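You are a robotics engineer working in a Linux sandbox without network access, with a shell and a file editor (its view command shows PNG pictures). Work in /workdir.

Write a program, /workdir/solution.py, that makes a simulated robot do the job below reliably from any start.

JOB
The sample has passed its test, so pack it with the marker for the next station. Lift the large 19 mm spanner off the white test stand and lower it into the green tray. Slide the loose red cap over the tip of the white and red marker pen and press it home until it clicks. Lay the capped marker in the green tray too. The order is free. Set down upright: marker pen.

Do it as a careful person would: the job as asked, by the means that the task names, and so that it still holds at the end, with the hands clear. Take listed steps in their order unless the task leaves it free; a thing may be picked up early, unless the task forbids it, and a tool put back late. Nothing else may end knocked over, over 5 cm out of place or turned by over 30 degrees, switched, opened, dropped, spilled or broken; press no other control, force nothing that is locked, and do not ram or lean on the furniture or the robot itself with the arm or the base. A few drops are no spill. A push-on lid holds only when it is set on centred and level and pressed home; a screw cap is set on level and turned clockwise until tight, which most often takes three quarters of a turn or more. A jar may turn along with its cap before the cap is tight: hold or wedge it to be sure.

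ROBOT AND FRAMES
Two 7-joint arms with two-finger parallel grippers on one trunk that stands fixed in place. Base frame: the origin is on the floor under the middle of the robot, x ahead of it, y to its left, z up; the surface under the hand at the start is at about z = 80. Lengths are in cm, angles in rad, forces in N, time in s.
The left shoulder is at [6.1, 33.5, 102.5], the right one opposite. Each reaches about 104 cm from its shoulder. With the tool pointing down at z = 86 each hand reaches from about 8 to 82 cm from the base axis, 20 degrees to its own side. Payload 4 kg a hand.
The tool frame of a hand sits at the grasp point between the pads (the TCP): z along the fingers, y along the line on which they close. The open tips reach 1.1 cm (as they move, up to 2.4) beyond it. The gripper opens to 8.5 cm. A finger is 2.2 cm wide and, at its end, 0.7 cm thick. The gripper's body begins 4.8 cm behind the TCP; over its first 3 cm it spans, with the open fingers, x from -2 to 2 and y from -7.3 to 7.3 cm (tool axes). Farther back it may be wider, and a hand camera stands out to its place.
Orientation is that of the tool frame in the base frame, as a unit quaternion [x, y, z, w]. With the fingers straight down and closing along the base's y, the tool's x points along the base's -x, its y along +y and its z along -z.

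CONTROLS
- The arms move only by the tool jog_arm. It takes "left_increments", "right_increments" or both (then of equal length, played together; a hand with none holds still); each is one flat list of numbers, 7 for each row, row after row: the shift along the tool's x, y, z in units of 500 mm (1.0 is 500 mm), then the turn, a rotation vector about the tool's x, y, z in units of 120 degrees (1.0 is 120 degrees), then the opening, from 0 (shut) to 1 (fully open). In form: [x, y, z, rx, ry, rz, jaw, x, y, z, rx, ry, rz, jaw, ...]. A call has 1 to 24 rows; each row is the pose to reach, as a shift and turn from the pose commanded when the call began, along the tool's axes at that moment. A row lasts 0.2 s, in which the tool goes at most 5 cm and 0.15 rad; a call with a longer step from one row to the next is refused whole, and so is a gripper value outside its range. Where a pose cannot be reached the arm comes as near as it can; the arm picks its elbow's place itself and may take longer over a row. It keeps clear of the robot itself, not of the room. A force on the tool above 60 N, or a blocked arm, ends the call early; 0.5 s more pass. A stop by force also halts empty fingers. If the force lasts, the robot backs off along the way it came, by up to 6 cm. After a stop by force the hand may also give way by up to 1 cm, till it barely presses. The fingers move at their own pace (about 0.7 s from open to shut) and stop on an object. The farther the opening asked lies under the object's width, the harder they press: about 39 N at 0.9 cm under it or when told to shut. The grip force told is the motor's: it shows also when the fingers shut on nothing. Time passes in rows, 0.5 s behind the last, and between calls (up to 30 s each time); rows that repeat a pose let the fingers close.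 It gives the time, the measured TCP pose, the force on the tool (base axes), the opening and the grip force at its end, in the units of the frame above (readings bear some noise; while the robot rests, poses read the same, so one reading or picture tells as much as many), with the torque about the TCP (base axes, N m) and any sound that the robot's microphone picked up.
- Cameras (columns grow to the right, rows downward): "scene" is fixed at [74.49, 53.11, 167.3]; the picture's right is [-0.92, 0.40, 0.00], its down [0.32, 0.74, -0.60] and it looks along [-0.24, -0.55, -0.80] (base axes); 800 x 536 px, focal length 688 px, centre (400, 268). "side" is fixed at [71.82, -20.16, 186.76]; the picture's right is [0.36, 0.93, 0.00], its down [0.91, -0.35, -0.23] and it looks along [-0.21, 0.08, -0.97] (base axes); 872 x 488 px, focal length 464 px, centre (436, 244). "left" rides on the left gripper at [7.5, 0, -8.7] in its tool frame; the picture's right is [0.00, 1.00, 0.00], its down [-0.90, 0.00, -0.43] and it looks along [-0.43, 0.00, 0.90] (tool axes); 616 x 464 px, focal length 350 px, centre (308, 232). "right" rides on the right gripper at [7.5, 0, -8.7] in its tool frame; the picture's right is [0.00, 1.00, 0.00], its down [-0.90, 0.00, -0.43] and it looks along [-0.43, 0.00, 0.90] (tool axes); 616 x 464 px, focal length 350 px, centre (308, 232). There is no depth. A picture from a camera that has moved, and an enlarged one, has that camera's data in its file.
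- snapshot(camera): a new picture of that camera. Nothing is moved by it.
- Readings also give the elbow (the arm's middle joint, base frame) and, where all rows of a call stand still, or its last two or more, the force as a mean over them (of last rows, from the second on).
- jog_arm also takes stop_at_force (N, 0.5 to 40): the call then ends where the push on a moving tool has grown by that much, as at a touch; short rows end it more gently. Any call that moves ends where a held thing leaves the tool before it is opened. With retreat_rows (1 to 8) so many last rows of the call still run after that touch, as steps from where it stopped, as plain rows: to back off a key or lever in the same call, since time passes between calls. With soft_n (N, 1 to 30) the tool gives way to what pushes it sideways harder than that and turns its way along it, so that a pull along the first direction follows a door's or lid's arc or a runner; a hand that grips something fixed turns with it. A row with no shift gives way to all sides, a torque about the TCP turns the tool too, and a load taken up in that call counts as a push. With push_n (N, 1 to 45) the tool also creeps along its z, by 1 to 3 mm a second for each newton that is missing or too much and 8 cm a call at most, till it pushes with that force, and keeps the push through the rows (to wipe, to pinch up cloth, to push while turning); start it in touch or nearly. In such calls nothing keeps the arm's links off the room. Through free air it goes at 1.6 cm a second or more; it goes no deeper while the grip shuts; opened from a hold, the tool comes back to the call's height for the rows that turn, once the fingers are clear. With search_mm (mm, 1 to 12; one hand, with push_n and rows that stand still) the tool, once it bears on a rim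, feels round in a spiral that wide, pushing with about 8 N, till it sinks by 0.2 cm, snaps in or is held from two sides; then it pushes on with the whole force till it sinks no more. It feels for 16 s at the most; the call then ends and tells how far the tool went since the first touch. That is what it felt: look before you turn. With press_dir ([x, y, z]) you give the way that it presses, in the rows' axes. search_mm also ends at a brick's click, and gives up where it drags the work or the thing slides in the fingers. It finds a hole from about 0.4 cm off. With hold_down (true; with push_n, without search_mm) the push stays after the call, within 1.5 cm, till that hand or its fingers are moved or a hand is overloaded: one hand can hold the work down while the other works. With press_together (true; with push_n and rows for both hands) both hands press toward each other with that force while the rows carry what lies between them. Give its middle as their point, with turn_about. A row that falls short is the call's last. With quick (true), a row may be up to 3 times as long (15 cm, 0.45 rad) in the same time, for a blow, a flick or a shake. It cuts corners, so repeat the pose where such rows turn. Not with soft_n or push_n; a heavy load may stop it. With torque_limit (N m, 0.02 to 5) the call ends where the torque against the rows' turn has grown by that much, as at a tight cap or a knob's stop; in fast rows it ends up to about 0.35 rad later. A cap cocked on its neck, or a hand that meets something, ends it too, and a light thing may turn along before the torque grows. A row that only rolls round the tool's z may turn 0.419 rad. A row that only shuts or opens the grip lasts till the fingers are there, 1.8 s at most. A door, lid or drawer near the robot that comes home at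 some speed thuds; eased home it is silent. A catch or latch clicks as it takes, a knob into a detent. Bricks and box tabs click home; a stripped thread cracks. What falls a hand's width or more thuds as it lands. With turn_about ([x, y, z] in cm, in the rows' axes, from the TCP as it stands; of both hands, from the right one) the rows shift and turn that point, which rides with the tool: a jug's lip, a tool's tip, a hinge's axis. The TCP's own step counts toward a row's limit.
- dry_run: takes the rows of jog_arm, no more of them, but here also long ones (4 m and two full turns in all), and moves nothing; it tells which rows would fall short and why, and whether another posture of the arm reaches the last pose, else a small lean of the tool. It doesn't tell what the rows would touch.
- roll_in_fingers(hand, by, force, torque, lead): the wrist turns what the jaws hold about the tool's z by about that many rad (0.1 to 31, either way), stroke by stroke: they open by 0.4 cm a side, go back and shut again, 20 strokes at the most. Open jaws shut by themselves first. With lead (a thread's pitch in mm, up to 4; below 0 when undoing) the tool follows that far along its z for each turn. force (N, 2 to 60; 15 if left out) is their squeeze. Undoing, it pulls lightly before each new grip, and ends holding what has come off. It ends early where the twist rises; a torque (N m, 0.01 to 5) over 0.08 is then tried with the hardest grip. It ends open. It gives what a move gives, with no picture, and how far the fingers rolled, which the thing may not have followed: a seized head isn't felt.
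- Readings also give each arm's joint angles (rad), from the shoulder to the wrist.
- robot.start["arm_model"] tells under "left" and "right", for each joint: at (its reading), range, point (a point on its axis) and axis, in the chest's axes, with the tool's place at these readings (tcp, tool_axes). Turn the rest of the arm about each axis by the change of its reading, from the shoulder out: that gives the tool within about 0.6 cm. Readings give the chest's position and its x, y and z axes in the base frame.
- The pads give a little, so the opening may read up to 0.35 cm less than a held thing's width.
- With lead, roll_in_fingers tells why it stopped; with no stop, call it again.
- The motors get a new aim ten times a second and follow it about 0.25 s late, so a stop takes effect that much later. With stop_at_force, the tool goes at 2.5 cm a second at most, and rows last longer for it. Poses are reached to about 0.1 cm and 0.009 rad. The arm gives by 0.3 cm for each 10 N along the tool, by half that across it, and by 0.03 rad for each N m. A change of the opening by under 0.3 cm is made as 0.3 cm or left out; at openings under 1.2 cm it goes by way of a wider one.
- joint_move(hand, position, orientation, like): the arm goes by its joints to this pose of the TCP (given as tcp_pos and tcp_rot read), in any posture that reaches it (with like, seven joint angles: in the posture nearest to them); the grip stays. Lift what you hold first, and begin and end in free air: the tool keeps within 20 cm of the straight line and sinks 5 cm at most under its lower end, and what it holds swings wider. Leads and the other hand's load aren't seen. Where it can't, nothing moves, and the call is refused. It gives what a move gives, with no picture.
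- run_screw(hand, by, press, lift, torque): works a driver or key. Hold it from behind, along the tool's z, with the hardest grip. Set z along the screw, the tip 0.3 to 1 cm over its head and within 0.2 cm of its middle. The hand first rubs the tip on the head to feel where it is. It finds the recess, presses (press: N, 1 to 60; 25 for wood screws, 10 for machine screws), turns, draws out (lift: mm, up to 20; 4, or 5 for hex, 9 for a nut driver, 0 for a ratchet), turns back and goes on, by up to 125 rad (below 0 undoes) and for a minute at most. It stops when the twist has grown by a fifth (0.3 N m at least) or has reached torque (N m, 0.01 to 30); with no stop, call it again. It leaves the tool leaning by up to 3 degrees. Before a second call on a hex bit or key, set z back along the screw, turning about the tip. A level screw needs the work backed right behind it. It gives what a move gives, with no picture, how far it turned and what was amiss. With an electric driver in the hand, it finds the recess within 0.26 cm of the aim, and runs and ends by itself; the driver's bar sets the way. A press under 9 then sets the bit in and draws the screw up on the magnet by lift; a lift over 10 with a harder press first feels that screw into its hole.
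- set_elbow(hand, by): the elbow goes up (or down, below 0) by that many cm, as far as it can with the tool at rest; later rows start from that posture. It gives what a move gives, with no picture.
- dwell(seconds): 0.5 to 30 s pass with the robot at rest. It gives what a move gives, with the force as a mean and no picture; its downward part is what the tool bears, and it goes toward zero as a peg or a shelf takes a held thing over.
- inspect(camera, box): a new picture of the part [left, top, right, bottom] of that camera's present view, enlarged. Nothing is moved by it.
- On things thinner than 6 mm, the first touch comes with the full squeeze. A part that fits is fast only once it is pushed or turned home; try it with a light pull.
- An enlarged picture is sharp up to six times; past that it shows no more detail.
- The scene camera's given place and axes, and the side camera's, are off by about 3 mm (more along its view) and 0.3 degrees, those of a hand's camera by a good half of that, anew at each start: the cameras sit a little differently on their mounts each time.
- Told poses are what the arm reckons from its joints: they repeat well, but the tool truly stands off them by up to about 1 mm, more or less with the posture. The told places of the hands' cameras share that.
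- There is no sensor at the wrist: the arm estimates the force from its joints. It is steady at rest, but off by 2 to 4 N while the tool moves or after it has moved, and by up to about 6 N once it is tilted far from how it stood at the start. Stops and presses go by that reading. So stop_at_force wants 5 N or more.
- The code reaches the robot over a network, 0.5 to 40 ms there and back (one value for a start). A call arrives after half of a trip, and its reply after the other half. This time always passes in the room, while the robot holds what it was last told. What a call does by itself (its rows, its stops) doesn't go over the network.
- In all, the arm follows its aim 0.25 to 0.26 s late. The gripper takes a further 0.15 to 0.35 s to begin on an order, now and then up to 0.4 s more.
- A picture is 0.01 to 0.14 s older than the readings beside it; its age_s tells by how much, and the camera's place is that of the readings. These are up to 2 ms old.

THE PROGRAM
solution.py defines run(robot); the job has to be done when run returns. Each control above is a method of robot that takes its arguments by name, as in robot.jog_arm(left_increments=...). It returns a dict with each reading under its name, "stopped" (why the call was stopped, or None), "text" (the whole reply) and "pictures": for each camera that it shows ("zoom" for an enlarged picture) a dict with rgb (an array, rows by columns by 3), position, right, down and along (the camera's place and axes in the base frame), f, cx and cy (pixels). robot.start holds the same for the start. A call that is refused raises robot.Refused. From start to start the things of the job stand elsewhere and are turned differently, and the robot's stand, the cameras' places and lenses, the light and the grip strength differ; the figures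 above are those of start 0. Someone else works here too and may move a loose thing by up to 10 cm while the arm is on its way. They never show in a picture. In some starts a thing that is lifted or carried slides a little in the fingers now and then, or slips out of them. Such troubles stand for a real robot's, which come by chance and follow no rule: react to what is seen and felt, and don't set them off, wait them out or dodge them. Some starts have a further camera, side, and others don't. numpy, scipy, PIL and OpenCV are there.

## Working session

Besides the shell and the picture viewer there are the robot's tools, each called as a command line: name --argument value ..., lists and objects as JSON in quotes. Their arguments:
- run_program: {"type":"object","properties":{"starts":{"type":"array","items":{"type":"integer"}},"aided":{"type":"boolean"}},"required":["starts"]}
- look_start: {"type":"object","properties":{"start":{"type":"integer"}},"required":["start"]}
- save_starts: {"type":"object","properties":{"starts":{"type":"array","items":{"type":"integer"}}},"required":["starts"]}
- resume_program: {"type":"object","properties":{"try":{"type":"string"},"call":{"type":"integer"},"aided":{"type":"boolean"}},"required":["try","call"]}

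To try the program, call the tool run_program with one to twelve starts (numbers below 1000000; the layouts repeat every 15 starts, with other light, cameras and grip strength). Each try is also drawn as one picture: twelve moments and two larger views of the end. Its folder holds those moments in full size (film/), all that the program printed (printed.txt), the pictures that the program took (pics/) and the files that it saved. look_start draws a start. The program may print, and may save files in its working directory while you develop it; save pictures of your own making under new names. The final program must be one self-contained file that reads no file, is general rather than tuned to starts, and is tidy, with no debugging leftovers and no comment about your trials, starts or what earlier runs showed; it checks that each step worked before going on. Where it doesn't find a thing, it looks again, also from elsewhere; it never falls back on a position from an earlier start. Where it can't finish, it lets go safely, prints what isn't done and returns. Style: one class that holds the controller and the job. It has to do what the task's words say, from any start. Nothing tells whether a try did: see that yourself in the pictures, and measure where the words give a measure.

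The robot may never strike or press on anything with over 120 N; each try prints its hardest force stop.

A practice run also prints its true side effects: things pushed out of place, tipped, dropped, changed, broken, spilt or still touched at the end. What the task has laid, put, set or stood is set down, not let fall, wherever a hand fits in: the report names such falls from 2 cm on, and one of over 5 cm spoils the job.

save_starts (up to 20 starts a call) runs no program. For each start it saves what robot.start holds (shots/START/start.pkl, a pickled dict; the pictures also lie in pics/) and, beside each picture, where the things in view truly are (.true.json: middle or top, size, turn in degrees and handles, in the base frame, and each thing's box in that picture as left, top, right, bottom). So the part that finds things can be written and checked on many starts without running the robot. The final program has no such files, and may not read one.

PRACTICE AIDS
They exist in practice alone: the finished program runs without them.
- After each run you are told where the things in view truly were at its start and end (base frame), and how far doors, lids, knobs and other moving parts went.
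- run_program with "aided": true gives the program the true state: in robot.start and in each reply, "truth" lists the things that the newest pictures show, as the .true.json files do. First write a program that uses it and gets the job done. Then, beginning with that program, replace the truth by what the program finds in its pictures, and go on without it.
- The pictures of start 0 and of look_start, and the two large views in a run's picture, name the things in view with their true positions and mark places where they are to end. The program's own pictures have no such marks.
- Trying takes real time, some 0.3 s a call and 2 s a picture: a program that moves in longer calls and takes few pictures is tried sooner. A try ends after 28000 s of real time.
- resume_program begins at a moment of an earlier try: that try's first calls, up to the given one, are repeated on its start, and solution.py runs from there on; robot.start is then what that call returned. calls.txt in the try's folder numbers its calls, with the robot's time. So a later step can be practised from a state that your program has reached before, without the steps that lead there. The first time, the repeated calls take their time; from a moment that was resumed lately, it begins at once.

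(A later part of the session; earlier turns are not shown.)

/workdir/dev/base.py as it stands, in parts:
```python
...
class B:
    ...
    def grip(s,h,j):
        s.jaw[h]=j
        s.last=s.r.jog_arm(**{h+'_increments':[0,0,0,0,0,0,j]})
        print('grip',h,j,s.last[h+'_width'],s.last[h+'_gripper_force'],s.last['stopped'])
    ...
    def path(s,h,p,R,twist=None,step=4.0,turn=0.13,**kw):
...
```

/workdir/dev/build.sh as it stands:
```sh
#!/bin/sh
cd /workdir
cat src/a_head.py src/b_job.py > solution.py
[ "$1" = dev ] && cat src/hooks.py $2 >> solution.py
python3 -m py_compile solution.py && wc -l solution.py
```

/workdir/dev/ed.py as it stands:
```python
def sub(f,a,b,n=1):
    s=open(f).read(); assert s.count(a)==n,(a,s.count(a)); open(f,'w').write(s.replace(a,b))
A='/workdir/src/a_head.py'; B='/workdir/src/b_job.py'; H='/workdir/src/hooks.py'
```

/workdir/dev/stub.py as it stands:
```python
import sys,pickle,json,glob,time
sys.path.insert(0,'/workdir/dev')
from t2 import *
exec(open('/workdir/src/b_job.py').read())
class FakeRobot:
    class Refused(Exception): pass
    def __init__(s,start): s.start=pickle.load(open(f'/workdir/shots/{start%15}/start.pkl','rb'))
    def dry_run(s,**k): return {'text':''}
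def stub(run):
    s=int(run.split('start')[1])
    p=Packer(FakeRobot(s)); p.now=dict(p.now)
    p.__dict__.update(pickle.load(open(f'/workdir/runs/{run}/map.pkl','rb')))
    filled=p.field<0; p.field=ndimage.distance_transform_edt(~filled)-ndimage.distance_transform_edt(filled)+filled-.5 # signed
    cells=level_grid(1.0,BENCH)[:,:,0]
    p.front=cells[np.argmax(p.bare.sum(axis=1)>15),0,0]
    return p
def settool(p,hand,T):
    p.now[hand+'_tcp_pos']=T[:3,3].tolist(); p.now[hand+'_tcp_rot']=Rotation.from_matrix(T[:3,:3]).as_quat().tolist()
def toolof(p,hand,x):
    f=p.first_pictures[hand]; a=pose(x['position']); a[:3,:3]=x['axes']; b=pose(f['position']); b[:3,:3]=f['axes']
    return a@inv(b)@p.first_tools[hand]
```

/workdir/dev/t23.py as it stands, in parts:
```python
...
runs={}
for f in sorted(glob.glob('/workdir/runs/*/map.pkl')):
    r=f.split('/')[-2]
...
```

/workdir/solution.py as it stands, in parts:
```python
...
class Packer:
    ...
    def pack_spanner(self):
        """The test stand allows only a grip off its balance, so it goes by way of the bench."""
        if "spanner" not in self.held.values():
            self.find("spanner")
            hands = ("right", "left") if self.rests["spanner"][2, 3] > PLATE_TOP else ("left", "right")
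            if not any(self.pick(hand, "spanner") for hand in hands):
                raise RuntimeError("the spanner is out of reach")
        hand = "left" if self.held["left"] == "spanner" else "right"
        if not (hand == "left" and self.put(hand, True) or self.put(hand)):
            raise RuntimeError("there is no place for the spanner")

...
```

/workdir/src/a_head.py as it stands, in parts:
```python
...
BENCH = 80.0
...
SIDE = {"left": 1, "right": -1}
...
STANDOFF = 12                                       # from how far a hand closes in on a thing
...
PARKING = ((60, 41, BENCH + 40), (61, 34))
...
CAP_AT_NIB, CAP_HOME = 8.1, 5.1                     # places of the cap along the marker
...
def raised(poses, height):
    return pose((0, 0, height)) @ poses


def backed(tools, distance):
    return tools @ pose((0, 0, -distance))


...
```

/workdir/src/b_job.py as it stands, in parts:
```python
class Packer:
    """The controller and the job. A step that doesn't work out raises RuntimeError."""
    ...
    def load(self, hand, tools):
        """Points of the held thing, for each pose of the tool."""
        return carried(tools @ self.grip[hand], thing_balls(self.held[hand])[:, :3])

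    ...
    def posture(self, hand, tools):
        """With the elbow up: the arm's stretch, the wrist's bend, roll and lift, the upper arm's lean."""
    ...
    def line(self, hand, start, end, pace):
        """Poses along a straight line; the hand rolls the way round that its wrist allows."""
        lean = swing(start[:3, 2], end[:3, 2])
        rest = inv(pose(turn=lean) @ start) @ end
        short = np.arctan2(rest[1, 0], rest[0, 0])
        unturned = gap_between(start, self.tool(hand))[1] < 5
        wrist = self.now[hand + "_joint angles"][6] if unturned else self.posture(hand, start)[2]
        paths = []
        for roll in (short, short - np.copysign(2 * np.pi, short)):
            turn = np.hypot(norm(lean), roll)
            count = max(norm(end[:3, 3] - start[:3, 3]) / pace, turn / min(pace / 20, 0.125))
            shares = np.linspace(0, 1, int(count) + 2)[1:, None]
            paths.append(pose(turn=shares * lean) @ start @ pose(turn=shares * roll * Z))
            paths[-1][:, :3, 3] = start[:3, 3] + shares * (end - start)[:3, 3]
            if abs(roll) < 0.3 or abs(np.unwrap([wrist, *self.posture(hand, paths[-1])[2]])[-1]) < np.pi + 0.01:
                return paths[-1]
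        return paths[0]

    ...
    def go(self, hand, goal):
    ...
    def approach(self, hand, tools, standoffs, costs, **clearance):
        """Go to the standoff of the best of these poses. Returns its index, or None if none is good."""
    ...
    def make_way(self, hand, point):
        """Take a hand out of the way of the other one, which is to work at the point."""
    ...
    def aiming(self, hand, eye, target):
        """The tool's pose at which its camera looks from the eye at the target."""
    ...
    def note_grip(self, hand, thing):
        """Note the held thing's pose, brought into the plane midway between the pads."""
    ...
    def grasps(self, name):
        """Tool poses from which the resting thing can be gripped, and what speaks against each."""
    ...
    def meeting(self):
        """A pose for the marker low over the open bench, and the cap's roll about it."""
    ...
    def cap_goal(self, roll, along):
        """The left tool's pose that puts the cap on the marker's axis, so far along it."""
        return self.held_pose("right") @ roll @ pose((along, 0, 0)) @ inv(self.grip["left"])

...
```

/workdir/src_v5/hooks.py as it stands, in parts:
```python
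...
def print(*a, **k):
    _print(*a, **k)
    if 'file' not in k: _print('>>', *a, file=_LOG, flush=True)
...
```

```bash
cd /workdir/dev; cat > t25.py <<'E'
# the cap's first carry: height of its foot and distance from the edge along the way
from stub import *
runs={}
for f in sorted(glob.glob('/workdir/runs/*/map.pkl')):
    r=f.split('/')[-2]
    if r>'017': runs[int(r.split('start')[1])%15]=r
def follow(self,hand,path):
    L=self.load(hand,np.array(path)) if self.held[hand] else None
    if L is not None: self.trace.extend(np.column_stack([L[...,0].mean(axis=1),L[...,1].mean(axis=1),L[...,2].min(axis=1)-.9]))
    settool(self,hand,path[-1]); j=list(self.now[hand+'_joint angles']); j[6]=float(self.posture(hand,path[-1])[2]); self.now[hand+'_joint angles']=j
Packer.follow=follow
def report(p):
    P=np.array(p.trace); s=np.append(0,np.cumsum(norm(np.diff(P,axis=0),axis=1))); p.trace=[]
    return 'len %2.0f '%s[-1]+' '.join('%4.1f/%2.0f'%(np.interp(k,s,P[:,2])-BENCH,np.interp(k,s,P[:,0])-p.front) for k in np.arange(0,s[-1]+5,6))
for lay in sorted(runs):
    p=stub(runs[lay]); p.trace=[]
    if not {'cap','marker'}<=set(p.rests): continue
    for h in SIDE: follow(p,h,[p.aiming(h,np.multiply(PARKING[0],(1,SIDE[h],1)),np.multiply((*PARKING[1],BENCH),(1,SIDE[h],1)))])
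    def take(h,name):
        t,c=p.grasps(name); i=p.approach(h,t,backed(t,STANDOFF),c,opening=3.,target=name); follow(p,h,[t[i]])
        p.held[h]=name; p.opening[h]=0; p.now[h+'_width']=1.8; p.note_grip(h,p.rests.pop(name)); follow(p,h,[raised(t[i],2.5)])
    take('left','cap'); t0=time.time(); p.make_way('right' if 0 else 'left',p.rests['marker'][:3,3]); print(lay,'cap   ',report(p),'%.1fs'%(time.time()-t0))
    if len(sys.argv)>1:
        take('right','marker'); m,roll=p.meeting(); p.go('right',m@inv(p.grip['right'])); print('   marker',report(p))
        p.go('left',p.cap_goal(roll,CAP_AT_NIB+4)); print('   cap 2 ',report(p))
E
python3 t25.py x
```

```text
0 cap    len 44  2.5/10  7.9/10  7.9/10  7.9/10  7.9/11  7.9/11  7.9/11  3.8/11  1.9/11 0.1s
   marker len  8  2.5/16  3.4/11  3.5/11
   cap 2  len 13  3.2/11  7.8/11 11.7/11 12.6/11
1 cap    len 36  2.5/10  3.8/10  3.8/10  3.8/10  3.8/11  3.8/11  2.0/11 0.1s
   marker len 12  2.5/16  2.9/11  3.4/10
   cap 2  len 20  1.8/11  3.5/11  5.5/10  7.8/10  8.8/10
2 cap    len 44  2.5/10  7.9/10  7.9/10  7.9/10  7.9/10  7.9/11  7.9/11  4.0/11  1.9/11 0.1s
   marker len  7  2.5/16  3.5/12  3.5/12
   cap 2  len 15  3.2/11  7.6/10 10.9/ 8 12.6/ 7
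3 cap    len 49  2.5/10  7.8/10  7.8/10  7.8/10  7.8/10  7.8/11  7.8/11  7.8/11  3.0/11  1.8/11 0.1s
   marker len  9  2.5/16  2.9/11  3.4/11
   cap 2  len 28  3.3/11  7.9/11  8.1/11  8.7/11  9.5/11  8.8/11
4 cap    len 44  2.5/10  7.8/10  7.8/10  7.8/10  7.8/11  7.8/11  7.8/11  4.1/11  1.8/11 0.1s
   marker len  6  2.5/16  3.5/11
   cap 2  len 17  2.8/11  6.3/11  9.6/11 12.6/11
5 cap    len 44  2.5/10  7.8/10  7.8/10  7.8/10  7.8/10  7.8/11  7.8/11  4.0/11  1.8/11 0.1s
   marker len 12  2.5/16  3.2/11  3.5/10
   cap 2  len 23  1.8/11  4.4/11  7.2/10 10.1/10 12.6/10
6 cap    len 44  2.5/10  7.9/10  7.9/10  7.9/10  7.9/11  7.9/11  7.9/11  4.1/11  1.9/11 0.1s
   marker len 12  2.5/16  3.6/11  3.5/11
   cap 2  len 24  1.9/11  4.3/10  6.9/10  9.7/ 9 12.5/ 8
7 cap    len 36  2.5/10  3.8/10  3.8/10  3.8/10  3.8/11  3.8/11  1.9/11 0.1s
   marker len  2  2.5/16  3.4/15
   cap 2  len 14  1.8/11  4.4/11  7.5/12  8.8/12
8 cap    len 44  2.5/10  7.8/10  7.8/10  7.8/10  7.8/11  7.8/11  7.8/11  4.0/11  1.8/11 0.1s
   marker len  4  2.5/16  3.5/15
   cap 2  len 15  3.2/11  7.4/11 10.7/10 12.6/10
9 cap    len 36  2.5/10  3.8/10  3.8/10  3.8/10  3.8/11  3.8/11  2.0/11 0.1s
   marker len  5  2.5/16  3.4/15
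   cap 2  len 10  2.8/11  6.2/11  8.8/12
10 cap    len 44  2.5/10  7.8/10  7.8/10  7.8/10  7.8/10  7.8/11  7.8/11  4.0/11  1.8/11 0.1s
   marker len  8  2.5/16  3.5/11  3.5/11
   cap 2  len 21  1.8/11  4.7/10  7.8/ 9 11.0/ 8 12.6/ 8
11 cap    len 44  2.5/10  7.8/10  7.8/10  7.8/10  7.8/10  7.8/11  7.8/11  4.1/11  1.8/11 0.1s
   marker len  9  2.5/16  3.5/13  3.5/15
   cap 2  len 23  1.8/11  4.4/11  7.1/11 10.0/12 12.6/12
12 cap    len 36  2.5/10  3.8/10  3.8/10  3.8/10  3.8/11  3.8/11  2.0/11 0.1s
   marker len  7  2.5/16  3.1/11  3.4/10
   cap 2  len 14  2.8/11  5.3/11  7.7/10  8.8/10
13 cap    len 36  2.5/10  3.9/10  3.9/10  3.9/10  3.9/11  3.9/11  1.9/11 0.1s
   marker len  9  2.5/16  2.9/11  3.4/10
   cap 2  len 10  2.9/11  6.3/10  8.8/10
14 cap    len 36  2.5/10  3.9/10  3.9/10  3.9/10  3.9/11  3.9/11  1.9/11 0.1s
   marker len  7  2.5/16  3.1/11
   cap 2  len 11  1.9/11  5.4/10  8.8/10
```

```bash
cd /workdir/dev; python3 - <<'E'
from ed import *
sub(B,'"""The test stand allows only a grip off its balance, so it goes by way of the bench."""','"""On the test stand it can\'t be gripped where it balances, so it goes by way of the bench."""')
E
cd ..; dev/build.sh; cp solution.py dev/final_d.py; rm -rf src_v6; cp -r src src_v6; python3 -m pyflakes solution.py 2>/dev/null; awk 'length>115' solution.py; diff dev/final_c.py solution.py | grep -c '^[<>]'
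```

```text
1459 solution.py
54
```

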